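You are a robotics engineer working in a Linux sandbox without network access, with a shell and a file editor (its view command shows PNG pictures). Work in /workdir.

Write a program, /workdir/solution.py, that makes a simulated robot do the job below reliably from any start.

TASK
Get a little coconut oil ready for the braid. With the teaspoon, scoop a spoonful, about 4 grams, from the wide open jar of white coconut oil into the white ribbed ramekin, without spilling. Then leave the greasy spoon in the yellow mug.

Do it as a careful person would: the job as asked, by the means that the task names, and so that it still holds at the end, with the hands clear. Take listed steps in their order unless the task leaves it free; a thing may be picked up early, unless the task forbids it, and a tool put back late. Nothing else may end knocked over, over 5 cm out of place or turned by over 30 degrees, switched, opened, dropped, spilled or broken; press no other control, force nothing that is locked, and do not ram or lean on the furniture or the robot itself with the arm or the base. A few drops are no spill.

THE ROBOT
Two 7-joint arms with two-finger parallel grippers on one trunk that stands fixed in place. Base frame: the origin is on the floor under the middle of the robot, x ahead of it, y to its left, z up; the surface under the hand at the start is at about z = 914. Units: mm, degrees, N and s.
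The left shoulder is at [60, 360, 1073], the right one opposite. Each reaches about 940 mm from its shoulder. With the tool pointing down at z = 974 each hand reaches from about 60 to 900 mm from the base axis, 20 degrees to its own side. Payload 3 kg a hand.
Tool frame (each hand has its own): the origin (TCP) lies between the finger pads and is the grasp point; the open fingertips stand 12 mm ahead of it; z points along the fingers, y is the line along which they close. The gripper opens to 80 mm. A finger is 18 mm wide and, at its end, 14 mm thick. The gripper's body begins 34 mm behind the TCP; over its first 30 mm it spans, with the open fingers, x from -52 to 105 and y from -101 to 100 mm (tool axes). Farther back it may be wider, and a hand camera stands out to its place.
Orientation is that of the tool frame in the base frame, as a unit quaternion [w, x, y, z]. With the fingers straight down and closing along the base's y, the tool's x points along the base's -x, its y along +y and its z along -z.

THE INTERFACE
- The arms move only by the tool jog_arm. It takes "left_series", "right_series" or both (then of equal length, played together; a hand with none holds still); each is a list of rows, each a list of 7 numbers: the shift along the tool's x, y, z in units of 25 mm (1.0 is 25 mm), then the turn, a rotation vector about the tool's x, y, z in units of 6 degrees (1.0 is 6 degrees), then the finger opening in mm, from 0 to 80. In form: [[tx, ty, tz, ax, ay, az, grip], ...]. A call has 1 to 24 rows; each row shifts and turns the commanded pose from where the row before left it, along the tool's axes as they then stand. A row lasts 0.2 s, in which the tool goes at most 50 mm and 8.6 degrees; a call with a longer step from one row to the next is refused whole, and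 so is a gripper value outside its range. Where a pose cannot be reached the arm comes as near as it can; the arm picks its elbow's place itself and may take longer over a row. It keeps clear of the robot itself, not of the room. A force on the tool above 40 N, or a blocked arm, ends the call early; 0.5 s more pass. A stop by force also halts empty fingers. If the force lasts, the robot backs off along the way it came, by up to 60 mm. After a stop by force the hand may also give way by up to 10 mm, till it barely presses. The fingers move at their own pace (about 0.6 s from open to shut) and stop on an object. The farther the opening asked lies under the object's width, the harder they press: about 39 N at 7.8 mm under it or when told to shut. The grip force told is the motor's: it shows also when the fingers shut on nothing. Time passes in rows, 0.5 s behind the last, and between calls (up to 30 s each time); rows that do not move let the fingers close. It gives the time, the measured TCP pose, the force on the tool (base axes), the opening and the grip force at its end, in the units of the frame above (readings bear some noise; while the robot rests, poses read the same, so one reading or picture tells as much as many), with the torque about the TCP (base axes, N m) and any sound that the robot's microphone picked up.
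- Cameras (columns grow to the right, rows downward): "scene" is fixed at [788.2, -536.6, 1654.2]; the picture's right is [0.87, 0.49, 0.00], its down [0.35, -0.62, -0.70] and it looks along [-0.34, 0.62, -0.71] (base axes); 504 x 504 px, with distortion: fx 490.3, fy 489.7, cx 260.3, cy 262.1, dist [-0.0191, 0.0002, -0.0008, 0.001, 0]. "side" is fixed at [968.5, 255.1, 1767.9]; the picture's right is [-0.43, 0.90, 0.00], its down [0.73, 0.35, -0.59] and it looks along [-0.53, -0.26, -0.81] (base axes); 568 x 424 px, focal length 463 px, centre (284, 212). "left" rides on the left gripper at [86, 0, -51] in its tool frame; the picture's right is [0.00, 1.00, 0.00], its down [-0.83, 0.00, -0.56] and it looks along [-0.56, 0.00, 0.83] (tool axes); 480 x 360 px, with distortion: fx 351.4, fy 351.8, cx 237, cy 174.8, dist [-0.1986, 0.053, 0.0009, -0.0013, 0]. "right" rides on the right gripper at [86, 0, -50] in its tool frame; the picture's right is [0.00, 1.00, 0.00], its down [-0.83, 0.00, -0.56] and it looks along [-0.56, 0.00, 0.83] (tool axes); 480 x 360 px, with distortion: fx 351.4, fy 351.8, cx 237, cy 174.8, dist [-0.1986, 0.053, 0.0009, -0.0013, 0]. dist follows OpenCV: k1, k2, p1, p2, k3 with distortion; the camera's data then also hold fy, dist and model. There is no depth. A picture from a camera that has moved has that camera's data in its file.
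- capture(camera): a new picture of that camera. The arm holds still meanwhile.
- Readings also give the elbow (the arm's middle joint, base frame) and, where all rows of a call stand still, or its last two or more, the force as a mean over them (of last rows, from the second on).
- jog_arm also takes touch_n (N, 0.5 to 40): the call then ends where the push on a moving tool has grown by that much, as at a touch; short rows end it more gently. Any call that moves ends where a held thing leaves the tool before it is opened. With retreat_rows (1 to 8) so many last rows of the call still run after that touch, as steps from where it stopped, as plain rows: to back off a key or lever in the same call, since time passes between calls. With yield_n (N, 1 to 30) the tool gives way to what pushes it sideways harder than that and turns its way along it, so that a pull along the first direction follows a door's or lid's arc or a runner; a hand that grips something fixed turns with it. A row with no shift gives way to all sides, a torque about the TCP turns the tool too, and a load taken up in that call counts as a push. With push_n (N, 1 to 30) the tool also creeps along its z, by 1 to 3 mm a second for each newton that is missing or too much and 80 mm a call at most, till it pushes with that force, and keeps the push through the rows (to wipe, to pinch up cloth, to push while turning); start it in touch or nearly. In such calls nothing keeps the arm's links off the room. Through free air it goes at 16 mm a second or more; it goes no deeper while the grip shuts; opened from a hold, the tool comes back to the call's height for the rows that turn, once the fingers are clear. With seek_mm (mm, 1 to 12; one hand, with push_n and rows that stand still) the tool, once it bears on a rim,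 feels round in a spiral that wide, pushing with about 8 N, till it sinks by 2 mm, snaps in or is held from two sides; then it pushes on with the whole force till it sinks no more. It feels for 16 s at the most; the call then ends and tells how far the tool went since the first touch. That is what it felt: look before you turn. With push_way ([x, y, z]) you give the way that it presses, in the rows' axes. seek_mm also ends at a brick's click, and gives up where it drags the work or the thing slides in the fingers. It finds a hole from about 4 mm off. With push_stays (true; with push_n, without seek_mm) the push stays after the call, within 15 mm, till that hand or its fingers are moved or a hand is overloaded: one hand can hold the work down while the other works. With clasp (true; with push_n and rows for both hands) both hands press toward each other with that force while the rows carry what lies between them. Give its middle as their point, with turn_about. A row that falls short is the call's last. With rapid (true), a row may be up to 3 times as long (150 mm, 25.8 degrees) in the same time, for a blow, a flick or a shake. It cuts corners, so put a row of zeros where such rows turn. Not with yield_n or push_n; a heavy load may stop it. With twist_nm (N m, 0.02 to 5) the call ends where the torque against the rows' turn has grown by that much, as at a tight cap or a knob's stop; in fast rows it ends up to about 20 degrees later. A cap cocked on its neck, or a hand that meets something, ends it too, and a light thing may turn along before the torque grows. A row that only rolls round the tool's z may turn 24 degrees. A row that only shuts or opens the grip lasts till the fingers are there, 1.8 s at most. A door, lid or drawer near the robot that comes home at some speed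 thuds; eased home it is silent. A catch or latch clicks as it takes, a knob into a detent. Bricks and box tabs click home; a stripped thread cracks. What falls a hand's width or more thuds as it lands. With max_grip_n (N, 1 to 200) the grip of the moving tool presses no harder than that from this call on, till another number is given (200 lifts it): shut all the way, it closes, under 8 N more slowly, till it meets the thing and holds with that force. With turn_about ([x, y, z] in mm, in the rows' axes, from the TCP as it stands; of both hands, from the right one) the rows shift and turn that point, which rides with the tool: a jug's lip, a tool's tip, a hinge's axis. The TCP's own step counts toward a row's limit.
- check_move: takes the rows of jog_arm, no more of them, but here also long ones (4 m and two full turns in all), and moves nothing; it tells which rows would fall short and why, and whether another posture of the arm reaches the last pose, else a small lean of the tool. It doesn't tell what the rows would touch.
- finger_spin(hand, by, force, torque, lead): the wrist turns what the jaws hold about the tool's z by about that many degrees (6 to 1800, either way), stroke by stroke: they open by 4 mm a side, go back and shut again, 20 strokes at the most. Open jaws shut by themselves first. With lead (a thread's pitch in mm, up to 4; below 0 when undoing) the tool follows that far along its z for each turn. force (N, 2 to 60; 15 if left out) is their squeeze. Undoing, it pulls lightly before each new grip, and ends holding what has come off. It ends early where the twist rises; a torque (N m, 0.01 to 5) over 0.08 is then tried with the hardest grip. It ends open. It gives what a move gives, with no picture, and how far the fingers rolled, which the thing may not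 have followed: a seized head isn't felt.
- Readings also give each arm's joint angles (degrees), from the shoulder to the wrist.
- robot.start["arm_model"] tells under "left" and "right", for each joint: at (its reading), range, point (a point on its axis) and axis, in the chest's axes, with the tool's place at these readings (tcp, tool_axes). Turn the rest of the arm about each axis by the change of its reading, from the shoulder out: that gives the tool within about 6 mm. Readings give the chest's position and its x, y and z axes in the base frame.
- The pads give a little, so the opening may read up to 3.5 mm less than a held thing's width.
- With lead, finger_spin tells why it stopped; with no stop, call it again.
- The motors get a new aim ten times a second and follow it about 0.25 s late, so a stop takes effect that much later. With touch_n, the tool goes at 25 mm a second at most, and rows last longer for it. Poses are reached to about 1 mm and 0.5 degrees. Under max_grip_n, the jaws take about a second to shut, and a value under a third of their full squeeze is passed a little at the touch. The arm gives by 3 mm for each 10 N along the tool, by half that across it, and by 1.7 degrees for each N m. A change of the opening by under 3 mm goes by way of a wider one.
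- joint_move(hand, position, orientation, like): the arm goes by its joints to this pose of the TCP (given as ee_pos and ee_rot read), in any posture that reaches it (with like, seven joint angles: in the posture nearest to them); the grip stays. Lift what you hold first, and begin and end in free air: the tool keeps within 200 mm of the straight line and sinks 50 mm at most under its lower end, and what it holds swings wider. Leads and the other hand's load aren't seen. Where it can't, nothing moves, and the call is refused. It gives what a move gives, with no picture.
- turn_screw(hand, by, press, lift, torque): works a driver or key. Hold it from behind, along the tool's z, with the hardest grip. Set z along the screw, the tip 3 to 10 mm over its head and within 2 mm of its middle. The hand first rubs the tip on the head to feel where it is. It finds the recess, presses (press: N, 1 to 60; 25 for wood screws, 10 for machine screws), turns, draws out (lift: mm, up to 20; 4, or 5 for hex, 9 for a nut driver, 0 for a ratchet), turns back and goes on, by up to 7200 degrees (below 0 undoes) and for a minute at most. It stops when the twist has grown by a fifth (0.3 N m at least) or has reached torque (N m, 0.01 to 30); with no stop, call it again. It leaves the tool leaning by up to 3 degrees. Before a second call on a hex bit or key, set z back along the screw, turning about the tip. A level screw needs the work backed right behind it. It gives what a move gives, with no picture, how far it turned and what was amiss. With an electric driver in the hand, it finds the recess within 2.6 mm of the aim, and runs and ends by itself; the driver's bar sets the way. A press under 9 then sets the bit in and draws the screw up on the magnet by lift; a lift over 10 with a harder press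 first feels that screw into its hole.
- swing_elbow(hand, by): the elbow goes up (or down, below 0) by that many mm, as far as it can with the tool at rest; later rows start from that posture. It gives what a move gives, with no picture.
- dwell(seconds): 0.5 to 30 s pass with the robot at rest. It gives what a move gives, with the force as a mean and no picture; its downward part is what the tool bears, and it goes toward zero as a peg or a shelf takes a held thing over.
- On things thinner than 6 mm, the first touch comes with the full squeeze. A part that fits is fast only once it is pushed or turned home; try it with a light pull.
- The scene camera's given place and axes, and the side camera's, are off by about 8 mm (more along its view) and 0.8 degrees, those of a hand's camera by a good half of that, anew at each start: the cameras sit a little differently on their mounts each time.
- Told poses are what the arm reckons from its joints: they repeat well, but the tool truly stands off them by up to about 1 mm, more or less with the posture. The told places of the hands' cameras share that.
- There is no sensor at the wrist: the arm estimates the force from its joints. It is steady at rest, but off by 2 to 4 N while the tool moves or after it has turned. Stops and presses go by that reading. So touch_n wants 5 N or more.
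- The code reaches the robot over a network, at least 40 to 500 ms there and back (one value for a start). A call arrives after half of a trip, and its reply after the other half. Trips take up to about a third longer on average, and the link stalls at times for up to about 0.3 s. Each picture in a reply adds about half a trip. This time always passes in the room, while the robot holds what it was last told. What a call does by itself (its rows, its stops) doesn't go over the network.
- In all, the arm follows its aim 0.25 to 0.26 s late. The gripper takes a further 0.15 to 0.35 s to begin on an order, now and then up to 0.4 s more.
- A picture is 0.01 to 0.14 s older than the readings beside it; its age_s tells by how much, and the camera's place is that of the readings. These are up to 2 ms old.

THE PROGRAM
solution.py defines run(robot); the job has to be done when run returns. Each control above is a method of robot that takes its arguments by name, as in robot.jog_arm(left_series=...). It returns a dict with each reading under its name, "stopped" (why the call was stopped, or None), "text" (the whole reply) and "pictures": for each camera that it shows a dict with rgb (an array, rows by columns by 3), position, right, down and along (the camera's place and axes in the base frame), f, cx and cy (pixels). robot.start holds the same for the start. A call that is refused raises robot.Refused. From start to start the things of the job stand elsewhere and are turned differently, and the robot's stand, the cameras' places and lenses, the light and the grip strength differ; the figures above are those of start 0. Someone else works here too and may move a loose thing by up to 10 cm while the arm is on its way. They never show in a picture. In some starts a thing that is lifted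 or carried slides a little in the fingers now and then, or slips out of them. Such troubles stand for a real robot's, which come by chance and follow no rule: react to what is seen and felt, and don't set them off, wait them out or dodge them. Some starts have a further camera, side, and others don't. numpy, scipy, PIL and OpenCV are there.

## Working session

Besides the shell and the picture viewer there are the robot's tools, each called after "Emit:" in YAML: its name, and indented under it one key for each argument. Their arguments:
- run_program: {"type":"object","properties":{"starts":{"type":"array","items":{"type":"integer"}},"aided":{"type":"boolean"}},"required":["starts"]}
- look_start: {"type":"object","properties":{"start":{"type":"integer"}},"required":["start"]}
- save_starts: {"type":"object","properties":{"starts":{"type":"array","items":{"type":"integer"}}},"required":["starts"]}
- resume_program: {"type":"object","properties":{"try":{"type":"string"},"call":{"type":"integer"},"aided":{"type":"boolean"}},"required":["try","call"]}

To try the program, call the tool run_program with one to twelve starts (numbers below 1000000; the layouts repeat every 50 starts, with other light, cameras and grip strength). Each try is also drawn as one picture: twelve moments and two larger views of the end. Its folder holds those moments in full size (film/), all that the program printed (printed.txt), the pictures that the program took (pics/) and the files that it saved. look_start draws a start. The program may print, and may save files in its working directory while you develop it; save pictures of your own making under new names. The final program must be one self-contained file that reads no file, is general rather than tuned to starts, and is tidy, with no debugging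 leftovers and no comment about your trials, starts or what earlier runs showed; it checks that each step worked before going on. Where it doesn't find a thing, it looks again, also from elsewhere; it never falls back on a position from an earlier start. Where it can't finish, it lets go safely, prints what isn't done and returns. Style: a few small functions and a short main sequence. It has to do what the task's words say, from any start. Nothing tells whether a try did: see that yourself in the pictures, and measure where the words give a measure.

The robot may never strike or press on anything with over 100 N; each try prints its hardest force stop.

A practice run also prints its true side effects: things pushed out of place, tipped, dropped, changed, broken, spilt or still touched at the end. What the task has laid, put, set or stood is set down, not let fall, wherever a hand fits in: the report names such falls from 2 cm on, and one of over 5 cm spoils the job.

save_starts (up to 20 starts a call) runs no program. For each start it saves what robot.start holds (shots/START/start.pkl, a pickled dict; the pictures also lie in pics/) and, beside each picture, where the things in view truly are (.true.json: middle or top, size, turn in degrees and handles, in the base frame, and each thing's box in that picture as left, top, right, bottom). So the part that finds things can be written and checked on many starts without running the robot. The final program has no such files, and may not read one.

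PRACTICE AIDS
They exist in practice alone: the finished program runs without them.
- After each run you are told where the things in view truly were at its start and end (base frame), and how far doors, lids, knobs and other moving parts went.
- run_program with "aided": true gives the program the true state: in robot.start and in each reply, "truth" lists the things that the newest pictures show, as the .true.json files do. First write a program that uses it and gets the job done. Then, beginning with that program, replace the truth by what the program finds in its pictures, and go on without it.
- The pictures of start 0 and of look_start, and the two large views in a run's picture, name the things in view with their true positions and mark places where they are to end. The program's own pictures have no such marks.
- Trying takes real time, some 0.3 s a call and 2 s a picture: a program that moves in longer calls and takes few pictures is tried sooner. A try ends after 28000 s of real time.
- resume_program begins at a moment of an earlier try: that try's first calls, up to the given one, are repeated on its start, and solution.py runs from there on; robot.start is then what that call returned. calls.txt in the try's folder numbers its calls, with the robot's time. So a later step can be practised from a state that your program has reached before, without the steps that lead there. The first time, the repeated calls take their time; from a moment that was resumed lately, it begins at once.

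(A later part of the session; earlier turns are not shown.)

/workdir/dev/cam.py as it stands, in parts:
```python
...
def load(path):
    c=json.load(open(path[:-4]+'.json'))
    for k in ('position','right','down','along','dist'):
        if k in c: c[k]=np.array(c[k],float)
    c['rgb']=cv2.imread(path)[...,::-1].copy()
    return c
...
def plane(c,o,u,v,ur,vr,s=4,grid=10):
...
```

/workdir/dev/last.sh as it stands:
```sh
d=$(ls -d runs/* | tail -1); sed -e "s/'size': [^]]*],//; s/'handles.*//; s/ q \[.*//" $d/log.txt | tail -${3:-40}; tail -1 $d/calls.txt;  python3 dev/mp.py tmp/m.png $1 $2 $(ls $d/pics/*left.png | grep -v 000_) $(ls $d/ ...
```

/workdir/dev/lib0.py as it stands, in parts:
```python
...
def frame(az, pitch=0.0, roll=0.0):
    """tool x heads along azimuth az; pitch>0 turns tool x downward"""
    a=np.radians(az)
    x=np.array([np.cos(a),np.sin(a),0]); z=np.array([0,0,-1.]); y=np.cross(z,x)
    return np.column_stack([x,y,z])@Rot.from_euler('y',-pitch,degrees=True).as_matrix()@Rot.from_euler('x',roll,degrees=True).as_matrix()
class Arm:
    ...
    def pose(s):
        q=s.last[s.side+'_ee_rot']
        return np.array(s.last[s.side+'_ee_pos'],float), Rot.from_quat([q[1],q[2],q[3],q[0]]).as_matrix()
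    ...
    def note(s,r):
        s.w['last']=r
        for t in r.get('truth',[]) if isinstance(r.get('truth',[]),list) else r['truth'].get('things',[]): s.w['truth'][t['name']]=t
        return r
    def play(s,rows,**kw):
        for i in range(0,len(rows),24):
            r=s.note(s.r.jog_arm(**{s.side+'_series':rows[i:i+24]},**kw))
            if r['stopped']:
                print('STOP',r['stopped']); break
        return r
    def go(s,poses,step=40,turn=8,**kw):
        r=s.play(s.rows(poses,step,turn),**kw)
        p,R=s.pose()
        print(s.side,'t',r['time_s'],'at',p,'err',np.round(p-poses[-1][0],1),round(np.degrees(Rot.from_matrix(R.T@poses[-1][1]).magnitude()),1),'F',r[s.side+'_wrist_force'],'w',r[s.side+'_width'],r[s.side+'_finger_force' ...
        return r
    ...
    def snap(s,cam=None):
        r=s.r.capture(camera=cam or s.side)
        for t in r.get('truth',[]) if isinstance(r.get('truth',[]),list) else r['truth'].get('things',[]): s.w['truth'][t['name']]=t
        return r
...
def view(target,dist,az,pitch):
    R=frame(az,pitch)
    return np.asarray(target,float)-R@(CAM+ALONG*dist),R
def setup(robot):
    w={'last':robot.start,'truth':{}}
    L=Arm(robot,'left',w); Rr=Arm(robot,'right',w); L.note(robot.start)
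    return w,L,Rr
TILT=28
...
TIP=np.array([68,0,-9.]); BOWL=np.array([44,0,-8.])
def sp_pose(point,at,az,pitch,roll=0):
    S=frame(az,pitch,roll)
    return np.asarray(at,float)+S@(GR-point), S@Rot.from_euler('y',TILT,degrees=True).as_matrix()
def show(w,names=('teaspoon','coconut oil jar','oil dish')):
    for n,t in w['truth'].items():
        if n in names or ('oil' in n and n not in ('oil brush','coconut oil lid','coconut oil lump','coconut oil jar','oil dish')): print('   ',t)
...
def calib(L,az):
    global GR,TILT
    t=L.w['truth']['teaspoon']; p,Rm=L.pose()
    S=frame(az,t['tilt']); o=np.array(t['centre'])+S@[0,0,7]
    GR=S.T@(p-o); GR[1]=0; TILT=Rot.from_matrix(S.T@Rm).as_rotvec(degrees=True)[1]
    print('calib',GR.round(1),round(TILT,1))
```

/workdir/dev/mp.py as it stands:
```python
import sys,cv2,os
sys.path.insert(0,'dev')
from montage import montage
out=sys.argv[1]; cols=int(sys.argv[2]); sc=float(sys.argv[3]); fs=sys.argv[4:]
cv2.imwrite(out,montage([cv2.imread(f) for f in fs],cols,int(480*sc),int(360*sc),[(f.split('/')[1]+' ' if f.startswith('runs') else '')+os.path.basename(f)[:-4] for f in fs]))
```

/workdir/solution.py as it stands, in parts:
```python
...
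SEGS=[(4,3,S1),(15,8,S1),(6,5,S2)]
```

View /workdir/tmp/m.png

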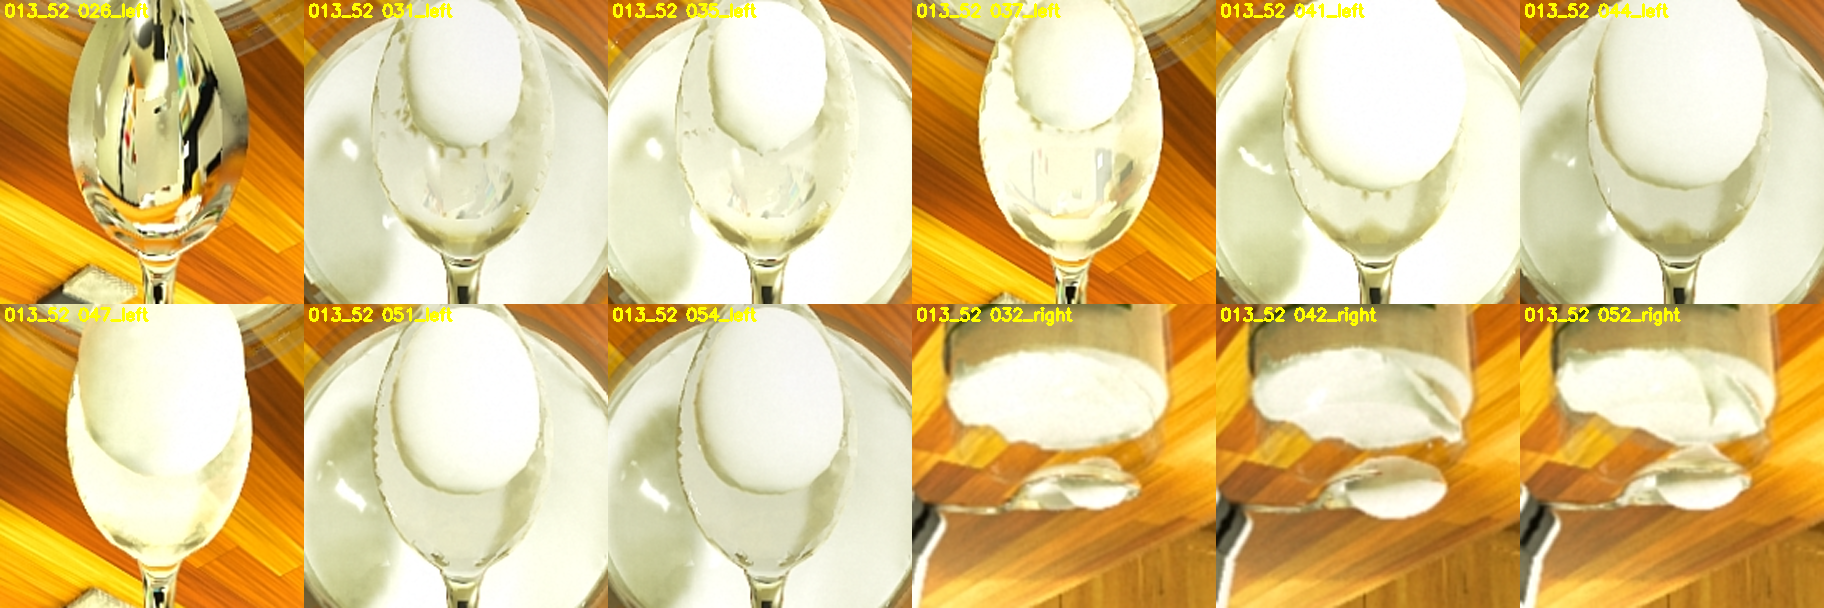

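```bash
cd /workdir; python3 -c "
import cv2
im=cv2.imread('runs/013_start52/film.png'); cv2.imwrite('tmp/a.png',im[600:])"
cat > dev/e7.py <<'E'
def run(robot):
    global GR,TILT
    GR=np.array([-19.6,0,-15.4]); TILT=30.4
    w,L,R=setup(robot)
    T=w['truth']
    jar=np.array([645,59,0.]); A=225; dish=np.array([628,-73,0.])
    R.go([view(jar+[0,0,1010],400,-100,35)])
    L.snap()
    for ph in (50,70,90):
        L.go([sp_pose(BOWL,jar+[0,0,1030],A,ph)],step=10); L.snap()
        L.note(robot.dwell(seconds=5)); L.snap()
    L.note(robot.dwell(seconds=10)); L.snap(); R.snap()
    L.go([sp_pose(BOWL,jar+[0,0,1030],A,70)],step=10)
    for d in (20,40,70):
        p,Rm=L.pose()
        L.go([(p+[0,0,d],Rm)],step=15)
        L.play([[*(Rm.T@[0,0,-d/25]).tolist(),0,0,0,0],[0]*7],rapid=True); L.snap(); show(w,('teaspoon',))
E
cat dev/lib0.py dev/e7.py > solution.py
```

```text
(no output)
```

View /workdir/tmp/a.png

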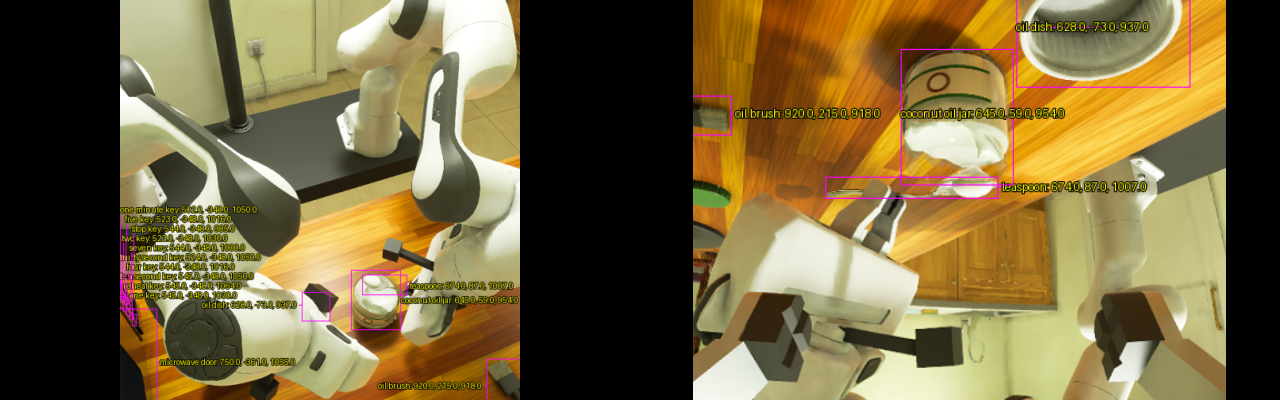

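Emit:
resume_program:
  try: "013_start52"
  call: 42
  aided: true

```text
start 52: the program ran to its end; ended at 109 s after 27 calls; force stops 0; side effects: spilled 8 ml or g; spoon is still touched; something was spilt; picture: runs/014_start52/film.png
truly, at the start (base frame, mm): teaspoon middle [467.0, 276.0, 921.0], turned 50.0 degrees; coconut oil jar middle [645.0, 59.0, 954.0], turned 109.0 degrees; oil dish middle [628.0, -73.0, 937.0], turned 137.0 degrees; mug middle [654.0, -219.0, 961.0], turned -63.0 degrees; potato key middle [524.0, -348.0, 1092.0], slid to -0.0 (shut 0.0, open 2.0); pizza key middle [503.0, -348.0, 1092.0], slid to -0.0 (shut 0.0, open 2.0); popcorn key middle [545.0, -348.0, 1092.0], slid to -0.0 (shut 0.0, open 2.0); plate key middle [524.0, -348.0, 1078.0], slid to -0.0 (shut 0.0, open 2.0); veg key middle [503.0, -348.0, 1078.0], slid to -0.0 (shut 0.0, open 2.0); drink key middle [545.0, -348.0, 1078.0], slid to -0.0 (shut 0.0, open 2.0); soften key middle [524.0, -348.0, 1064.0], slid to -0.0 (shut 0.0, open 2.0); melt key middle [502.0, -348.0, 1064.0], slid to -0.0 (shut 0.0, open 2.0); reheat key middle [545.0, -348.0, 1064.0], slid to -0.0 (shut 0.0, open 2.0); thirty second key middle [524.0, -348.0, 1050.0], slid to -0.0 (shut 0.0, open 2.0); one minute key middle [502.0, -348.0, 1050.0], slid to -0.0 (shut 0.0, open 2.0); ten second key middle [545.0, -348.0, 1050.0], slid to -0.0 (shut 0.0, open 2.0)
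truly, at the end (base frame, mm): teaspoon middle [658.0, 72.0, 1077.0], turned -134.0 degrees; coconut oil jar middle [645.0, 59.0, 954.0], turned 109.0 degrees; oil dish middle [628.0, -73.0, 937.0], turned 137.0 degrees; mug middle [654.0, -219.0, 961.0], turned -63.0 degrees; ten second key middle [545.0, -348.0, 1050.0], slid to -0.0 (shut 0.0, open 2.0); one key middle [545.0, -348.0, 1030.0], slid to -0.0 (shut 0.0, open 2.0); four key middle [544.0, -348.0, 1016.0], slid to -0.0 (shut 0.0, open 2.0); seven key middle [544.0, -348.0, 1000.0], slid to -0.0 (shut 0.0, open 2.0); stop key middle [544.0, -348.0, 985.0], slid to -0.0 (shut 0.0, open 2.0); microwave door middle [750.0, -361.0, 1055.0], turned to -0.0 degrees (shut 0.0, open 100.0); door release button middle [523.0, -346.0, 956.0], slid to -0.0 (shut 0.0, open 5.0); oil brush middle [920.0, 215.0, 918.0], turned -177.0 degrees; microwave middle [709.0, -519.0, 1049.0], turned 180.0 degrees; glass turntable middle [748.0, -525.0, 959.0], turned to 0.0 degrees (shut 0.0, open 360.0); coconut oil lump middle [945.0, 325.0, 930.0]; melting dish middle [945.0, 325.0, 929.0], turned 180.0 degrees
truly, parts that move: potato key slides from 0 (shut) to 2 (open) mm: -0 at the start, -0 to -0 on the way, -0 at the end; pizza key slides from 0 (shut) to 2 (open) mm: -0 at the start, -0 to -0 on the way, -0 at the end; popcorn key slides from 0 (shut) to 2 (open) mm: -0 at the start, -0 to -0 on the way, -0 at the end; plate key slides from 0 (shut) to 2 (open) mm: -0 at the start, -0 to -0 on the way, -0 at the end; veg key slides from 0 (shut) to 2 (open) mm: -0 at the start, -0 to -0 on the way, -0 at the end; drink key slides from 0 (shut) to 2 (open) mm: -0 at the start, -0 to -0 on the way, -0 at the end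; soften key slides from 0 (shut) to 2 (open) mm: -0 at the start, -0 to -0 on the way, -0 at the end; melt key slides from 0 (shut) to 2 (open) mm: -0 at the start, -0 to -0 on the way, -0 at the end
```

```bash
cd /workdir; sh dev/last.sh 6 0.66 | cut -c1-120
```

```text
right t 67.7 at [ 598.1 -210.2 1160. ] err [ 0.6  0.4 -0.8] 0.3 F [-2.3, -0.8, 0.7] w 80.0 0.1
left t 70.1 at [ 670.4   83.8 1083.5] err [ 0.5 -0.1  0. ] 0.4 F [-7.6, 0.7, -1.9] w 6.2 38.1
left t 77.1 at [ 655.5   69.2 1091.9] err [ 0.  -0.3 -0.4] 0.3 F [-5.3, 1.7, -0.9] w 6.2 38.1
left t 84.0 at [ 639.7   54.9 1093.4] err [-0.1  1.1 -0.2] 0.3 F [-5.2, 2.8, -1.5] w 6.2 38.1
left t 101.7 at [ 655.4   68.2 1092.9] err [-0.1 -1.3  0.6] 0.3 F [-6.5, 1.2, -1.0] w 6.2 38.0
left t 102.6 at [ 655.5   69.4 1112.7] err [ 0.1  1.2 -0.2] 0.1 F [-7.2, 2.5, -2.0] w 6.2 38.3
    {'name': 'teaspoon', 'centre': [657.0, 70.0, 1072.0],  'yaw': -134.0, 'tilt': 74, 'foot_top_z': [1002.0, 1141.0], 
left t 105.6 at [ 654.7   68.7 1132. ] err [-0.1  0.2 -0.3] 0.1 F [-6.6, 1.3, -2.6] w 6.2 38.2
    {'name': 'teaspoon', 'centre': [657.0, 71.0, 1072.0],  'yaw': -134.0, 'tilt': 74, 'foot_top_z': [1003.0, 1141.0], 
left t 108.2 at [ 654.8   68.5 1163.3] err [-0.5 -0.7  0.7] 0.1 F [-6.2, 1.9, -2.3] w 6.2 37.8
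    {'name': 'teaspoon', 'centre': [658.0, 72.0, 1076.0],  'yaw': -134.0, 'tilt': 75, 'foot_top_z': [1006.0, 1145.0], 
69 109.2 s capture
```

View /workdir/tmp/m.png

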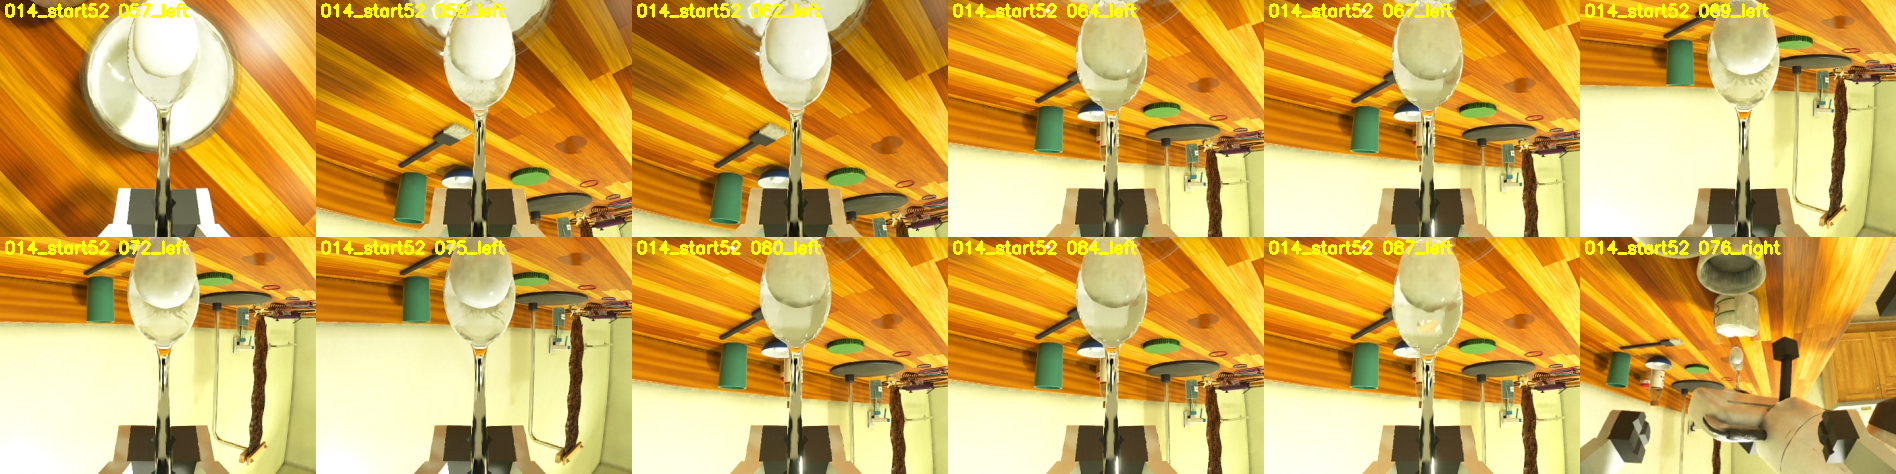

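```bash
cd /workdir; cat > dev/e8.py <<'E'
def run(robot):
    w,L,R=setup(robot)
    T=w['truth']
    jar=np.array([645,59,0.]); A=225; dish=np.array([628,-73,0.])
    h=np.array([np.cos(np.radians(A)),np.sin(np.radians(A)),0]); s=np.cross([0,0,-1],h)
    R.go([([400,-330,1300],frame(180,0))])
    def P(l): return [sp_pose(TIP,jar+v[0]*h+[0,0,v[1]],A,v[2]) for v in l]
    seg=[(-12,975,55),(5,945,55),(20,940,50),(33,945,42),(33,960,30),(32,975,18),(31,990,6),(28,1010,0)]
    L.go(P([(-10,1005,50)]),step=15); L.snap(); calib(L,A)
    L.go(P(seg[:1]),step=10)
    L.go(P(seg[1:]),step=6,turn=5); L.snap()
    L.go([sp_pose(BOWL,jar+[0,0,1030],A,20),sp_pose(BOWL,dish+[0,0,1030],200,40),sp_pose(BOWL,dish+[0,0,990],170,70)],step=25); L.snap(); calib(L,170)
    L.note(robot.dwell(seconds=0.5))
E
cat dev/lib0.py dev/e8.py > solution.py
```

```text
(no output)
```

Emit:
resume_program:
  try: "010_start52"
  call: 17
  aided: true

```text
start 52: the program ran to its end; ended at 42 s after 9 calls; force stops 0; side effects: spilled 7 ml or g; spoon is still touched; something was spilt; picture: runs/015_start52/film.png
truly, at the start (base frame, mm): teaspoon middle [467.0, 276.0, 921.0], turned 50.0 degrees; coconut oil jar middle [645.0, 59.0, 954.0], turned 109.0 degrees; oil dish middle [628.0, -73.0, 937.0], turned 137.0 degrees; mug middle [654.0, -219.0, 961.0], turned -63.0 degrees; potato key middle [524.0, -348.0, 1092.0], slid to -0.0 (shut 0.0, open 2.0); pizza key middle [503.0, -348.0, 1092.0], slid to -0.0 (shut 0.0, open 2.0); popcorn key middle [545.0, -348.0, 1092.0], slid to -0.0 (shut 0.0, open 2.0); plate key middle [524.0, -348.0, 1078.0], slid to -0.0 (shut 0.0, open 2.0); veg key middle [503.0, -348.0, 1078.0], slid to -0.0 (shut 0.0, open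 2.0); drink key middle [545.0, -348.0, 1078.0], slid to -0.0 (shut 0.0, open 2.0); soften key middle [524.0, -348.0, 1064.0], slid to -0.0 (shut 0.0, open 2.0); melt key middle [502.0, -348.0, 1064.0], slid to -0.0 (shut 0.0, open 2.0); reheat key middle [545.0, -348.0, 1064.0], slid to -0.0 (shut 0.0, open 2.0); thirty second key middle [524.0, -348.0, 1050.0], slid to -0.0 (shut 0.0, open 2.0); one minute key middle [502.0, -348.0, 1050.0], slid to -0.0 (shut 0.0, open 2.0); ten second key middle [545.0, -348.0, 1050.0], slid to -0.0 (shut 0.0, open 2.0)
truly, at the end (base frame, mm): teaspoon middle [646.0, -77.0, 1033.0], turned 169.0 degrees; coconut oil jar middle [645.0, 59.0, 954.0], turned 109.0 degrees; oil dish middle [628.0, -73.0, 937.0], turned 137.0 degrees; mug middle [654.0, -219.0, 961.0], turned -63.0 degrees; pizza key middle [503.0, -348.0, 1092.0], slid to -0.0 (shut 0.0, open 2.0); potato key middle [524.0, -348.0, 1092.0], slid to -0.0 (shut 0.0, open 2.0); popcorn key middle [545.0, -348.0, 1092.0], slid to -0.0 (shut 0.0, open 2.0); one minute key middle [502.0, -348.0, 1050.0], slid to -0.0 (shut 0.0, open 2.0); reheat key middle [545.0, -348.0, 1064.0], slid to -0.0 (shut 0.0, open 2.0); thirty second key middle [524.0, -348.0, 1050.0], slid to -0.0 (shut 0.0, open 2.0); ten second key middle [545.0, -348.0, 1050.0], slid to -0.0 (shut 0.0, open 2.0); three key middle [502.0, -348.0, 1030.0], slid to -0.0 (shut 0.0, open 2.0); one key middle [545.0, -348.0, 1030.0], slid to -0.0 (shut 0.0, open 2.0); four key middle [544.0, -348.0, 1016.0], slid to -0.0 (shut 0.0, open 2.0); seven key middle [544.0, -348.0, 1000.0], slid to -0.0 (shut 0.0, open 2.0); stop key middle [544.0, -348.0, 985.0], slid to -0.0 (shut 0.0, open 2.0)
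truly, parts that move: potato key slides from 0 (shut) to 2 (open) mm: -0 at the start, -0 to -0 on the way, -0 at the end; pizza key slides from 0 (shut) to 2 (open) mm: -0 at the start, -0 to -0 on the way, -0 at the end; popcorn key slides from 0 (shut) to 2 (open) mm: -0 at the start, -0 to -0 on the way, -0 at the end; plate key slides from 0 (shut) to 2 (open) mm: -0 at the start, -0 to -0 on the way, -0 at the end; veg key slides from 0 (shut) to 2 (open) mm: -0 at the start, -0 to -0 on the way, -0 at the end; drink key slides from 0 (shut) to 2 (open) mm: -0 at the start, -0 to -0 on the way, -0 at the end; soften key slides from 0 (shut) to 2 (open) mm: -0 at the start, -0 to -0 on the way, -0 at the end; melt key slides from 0 (shut) to 2 (open) mm: -0 at the start, -0 to -0 on the way, -0 at the end
```

```bash
cd /workdir; sh dev/last.sh 3 0.8 | cut -c1-120
```

```text
right t 29.4 at [ 400.2 -329.9 1300.7] err [0.2 0.1 0.7] 0.5 F [-1.3, 0.0, 0.1] w 80.0 0.1
left t 30.3 at [ 689.   103.1 1077.5] err [0.1 0.2 0.5] 0.3 F [-6.2, 1.3, -1.4] w 6.2 38.3
calib [-19.1   0.  -15.6] 32.1
left t 31.6 at [ 684.5   98.2 1049.6] err [-0.5 -0.8 -0.5] 0.3 F [-7.9, 1.3, -0.6] w 6.2 38.1
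left t 36.5 at [ 686.4  101.2 1016.5] err [-0.4  0.4 -0.1] 0.2 F [-7.6, 0.5, -3.5] w 6.2 38.1
left t 40.4 at [ 642.5  -76.2 1051.6] err [ 0.2 -0.7 -0.3] 0.4 F [-4.7, 1.9, -1.5] w 6.2 38.3
calib [-16.6   0.  -16.2] 34.2
26 41.5 s dwell
ls: cannot access 'runs/015_start52/pics/*right.png': No such file or directory
```

View /workdir/tmp/m.png

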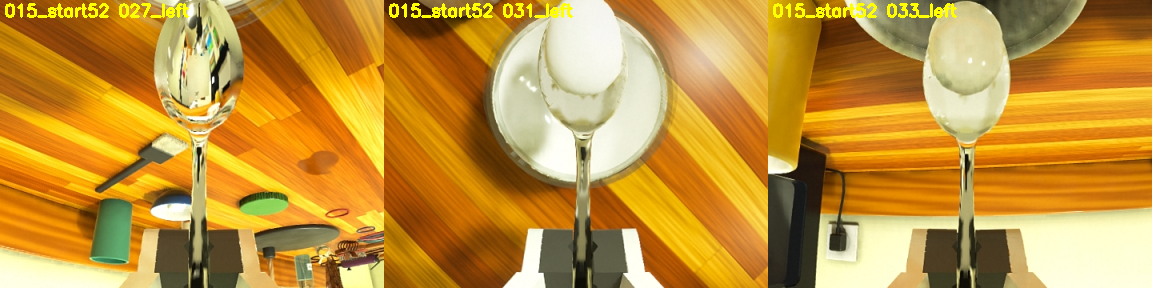

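```bash
cd /workdir; cat > tmp/a.py <<'E'
import sys; sys.path.insert(0,'dev')
from cam import *
d='runs/002_start0/pics/'
ims=[plane(load(d+n+'_right.png'),[645,-184,z],[0,1,0],[1,0,0],(-55,55),(-55,55),4) for n,z in(('022',960),('022',920),('024',960),('024',920))]
cv2.imwrite('tmp/b.png',np.hstack(ims))
E
python3 tmp/a.py
cat > dev/e9.py <<'E'
def run(robot):
    w,L,R=setup(robot)
    T=w['truth']
    A=170; dish=np.array([628,-73,0.])
    h=np.array([np.cos(np.radians(A)),np.sin(np.radians(A)),0]); s=np.cross([0,0,-1],h)
    L.snap(); calib(L,A)
    def P(l): return [sp_pose(TIP,dish+v[0]*h+[0,0,v[1]]+(v[3]*s if len(v)>3 else 0),A+(v[4] if len(v)>4 else 0),v[2]) for v in l]
    for step,seg in SEGS:
        L.go(P(seg),step=step,turn=6); L.snap(); show(w,('teaspoon','oil dish'))
    L.go([sp_pose(TIP,dish+[0,0,1030]+40*s,A,0)],step=25); L.snap()
E
(cat dev/lib0.py dev/e9.py; echo "SEGS=[(10,[(20,935,70)]),(3,[(20,921,70)]),(4,[(0,921,70)]),(4,[(-15,921,70)]),(6,[(-15,950,70)])]") > solution.py
```

```text
(no output)
```

View /workdir/tmp/b.png

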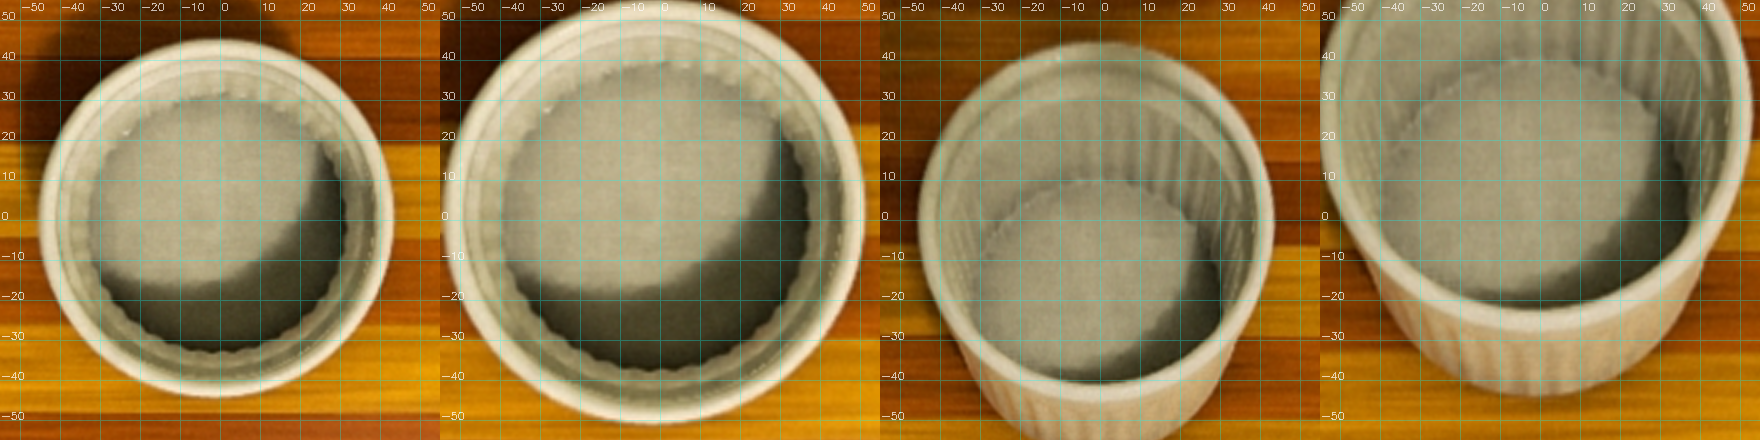

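Emit:
resume_program:
  try: "015_start52"
  call: 26
  aided: true

```text
start 52: the program ran to its end; ended at 52 s after 13 calls; force stops 0; side effects: spoon is still touched; picture: runs/016_start52/film.png
truly, at the start (base frame, mm): teaspoon middle [467.0, 276.0, 921.0], turned 50.0 degrees; coconut oil jar middle [645.0, 59.0, 954.0], turned 109.0 degrees; oil dish middle [628.0, -73.0, 937.0], turned 137.0 degrees; mug middle [654.0, -219.0, 961.0], turned -63.0 degrees; potato key middle [524.0, -348.0, 1092.0], slid to -0.0 (shut 0.0, open 2.0); pizza key middle [503.0, -348.0, 1092.0], slid to -0.0 (shut 0.0, open 2.0); popcorn key middle [545.0, -348.0, 1092.0], slid to -0.0 (shut 0.0, open 2.0); plate key middle [524.0, -348.0, 1078.0], slid to -0.0 (shut 0.0, open 2.0); veg key middle [503.0, -348.0, 1078.0], slid to -0.0 (shut 0.0, open 2.0); drink key middle [545.0, -348.0, 1078.0], slid to -0.0 (shut 0.0, open 2.0); soften key middle [524.0, -348.0, 1064.0], slid to -0.0 (shut 0.0, open 2.0); melt key middle [502.0, -348.0, 1064.0], slid to -0.0 (shut 0.0, open 2.0); reheat key middle [545.0, -348.0, 1064.0], slid to -0.0 (shut 0.0, open 2.0); thirty second key middle [524.0, -348.0, 1050.0], slid to -0.0 (shut 0.0, open 2.0); one minute key middle [502.0, -348.0, 1050.0], slid to -0.0 (shut 0.0, open 2.0); ten second key middle [545.0, -348.0, 1050.0], slid to -0.0 (shut 0.0, open 2.0)
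truly, at the end (base frame, mm): teaspoon middle [688.0, -59.0, 1021.0], turned 170.0 degrees; coconut oil jar middle [645.0, 59.0, 954.0], turned 109.0 degrees; oil dish middle [628.0, -73.0, 937.0], turned 137.0 degrees; mug middle [654.0, -219.0, 961.0], turned -63.0 degrees; pizza key middle [503.0, -348.0, 1092.0], slid to -0.0 (shut 0.0, open 2.0); potato key middle [524.0, -348.0, 1092.0], slid to -0.0 (shut 0.0, open 2.0); popcorn key middle [545.0, -348.0, 1092.0], slid to -0.0 (shut 0.0, open 2.0); melt key middle [502.0, -348.0, 1064.0], slid to -0.0 (shut 0.0, open 2.0); one minute key middle [502.0, -348.0, 1050.0], slid to -0.0 (shut 0.0, open 2.0); reheat key middle [545.0, -348.0, 1064.0], slid to -0.0 (shut 0.0, open 2.0); thirty second key middle [524.0, -348.0, 1050.0], slid to -0.0 (shut 0.0, open 2.0); three key middle [502.0, -348.0, 1030.0], slid to -0.0 (shut 0.0, open 2.0); ten second key middle [545.0, -348.0, 1050.0], slid to -0.0 (shut 0.0, open 2.0); two key middle [523.0, -348.0, 1030.0], slid to -0.0 (shut 0.0, open 2.0); microwave door middle [750.0, -361.0, 1055.0], turned to -0.0 degrees (shut 0.0, open 100.0); one key middle [545.0, -348.0, 1030.0], slid to -0.0 (shut 0.0, open 2.0)
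truly, parts that move: potato key slides from 0 (shut) to 2 (open) mm: -0 at the start, -0 to -0 on the way, -0 at the end; pizza key slides from 0 (shut) to 2 (open) mm: -0 at the start, -0 to -0 on the way, -0 at the end; popcorn key slides from 0 (shut) to 2 (open) mm: -0 at the start, -0 to -0 on the way, -0 at the end; plate key slides from 0 (shut) to 2 (open) mm: -0 at the start, -0 to -0 on the way, -0 at the end; veg key slides from 0 (shut) to 2 (open) mm: -0 at the start, -0 to -0 on the way, -0 at the end; drink key slides from 0 (shut) to 2 (open) mm: -0 at the start, -0 to -0 on the way, -0 at the end; soften key slides from 0 (shut) to 2 (open) mm: -0 at the start, -0 to -0 on the way, -0 at the end; melt key slides from 0 (shut) to 2 (open) mm: -0 at the start, -0 to -0 on the way, -0 at the end
```

```bash
cd /workdir; sh dev/last.sh 4 0.8 2>&1| cut -c1-120
```

```text
calib [-18.7   0.  -15.9] 35.4
left t 43.1 at [ 630.8  -73.2 1018.1] err [-0.3  0.3 -0.7] 0.6 F [-5.1, 1.5, 0.3] w 6.0 37.9
    {'name': 'teaspoon', 'centre': [633.0, -74.0, 1000.0],  'yaw': 170.0, 'tilt': 70, 'foot_top_z': [931.0, 1068.0], 
    {'name': 'oil dish', 'centre': [628.0, -73.0, 937.0],  'yaw': 137.0, 'tilt': 0, 'foot_top_z': [914.0, 960.0]}
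left t 44.9 at [ 631.1  -73.8 1005.7] err [-0.  -0.3  0.9] 0.1 F [-4.8, 2.3, 0.8] w 6.0 38.0
    {'name': 'teaspoon', 'centre': [633.0, -75.0, 987.0],  'yaw': 171.0, 'tilt': 70, 'foot_top_z': [919.0, 1055.0], 
    {'name': 'oil dish', 'centre': [628.0, -73.0, 937.0],  'yaw': 137.0, 'tilt': 0, 'foot_top_z': [914.0, 960.0]}
left t 46.6 at [ 651.2  -77.3 1004.5] err [ 0.4 -0.3 -0.3] 0.1 F [-5.0, 1.5, -1.1] w 6.0 38.0
    {'name': 'teaspoon', 'centre': [653.0, -78.0, 986.0],  'yaw': 171.0, 'tilt': 68, 'foot_top_z': [918.0, 1054.0], 
    {'name': 'oil dish', 'centre': [628.0, -73.0, 937.0],  'yaw': 137.0, 'tilt': 0, 'foot_top_z': [914.0, 960.0]}
left t 48.0 at [ 665.7  -79.5 1004.7] err [ 0.1  0.1 -0.1] 0.1 F [-5.5, 1.9, -0.9] w 6.0 37.9
    {'name': 'teaspoon', 'centre': [668.0, -80.0, 986.0],  'yaw': 171.0, 'tilt': 68, 'foot_top_z': [919.0, 1054.0], 
    {'name': 'oil dish', 'centre': [628.0, -73.0, 937.0],  'yaw': 137.0, 'tilt': 0, 'foot_top_z': [914.0, 960.0]}
left t 49.7 at [ 665.9  -79.4 1034.1] err [0.3 0.2 0.3] 0.2 F [-4.5, 1.1, -1.7] w 6.0 38.3
    {'name': 'teaspoon', 'centre': [668.0, -80.0, 1016.0],  'yaw': 171.0, 'tilt': 68, 'foot_top_z': [948.0, 1083.0], 
    {'name': 'oil dish', 'centre': [628.0, -73.0, 937.0],  'yaw': 137.0, 'tilt': 0, 'foot_top_z': [914.0, 960.0]}
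left t 51.7 at [ 696.3  -60.  1035.3] err [-24.  -11.3  -1.6] 28.8 F [-4.6, 1.2, -3.0] w 6.0 38.2
39 51.7 s capture
ls: cannot access 'runs/016_start52/pics/*right.png': No such file or directory
```

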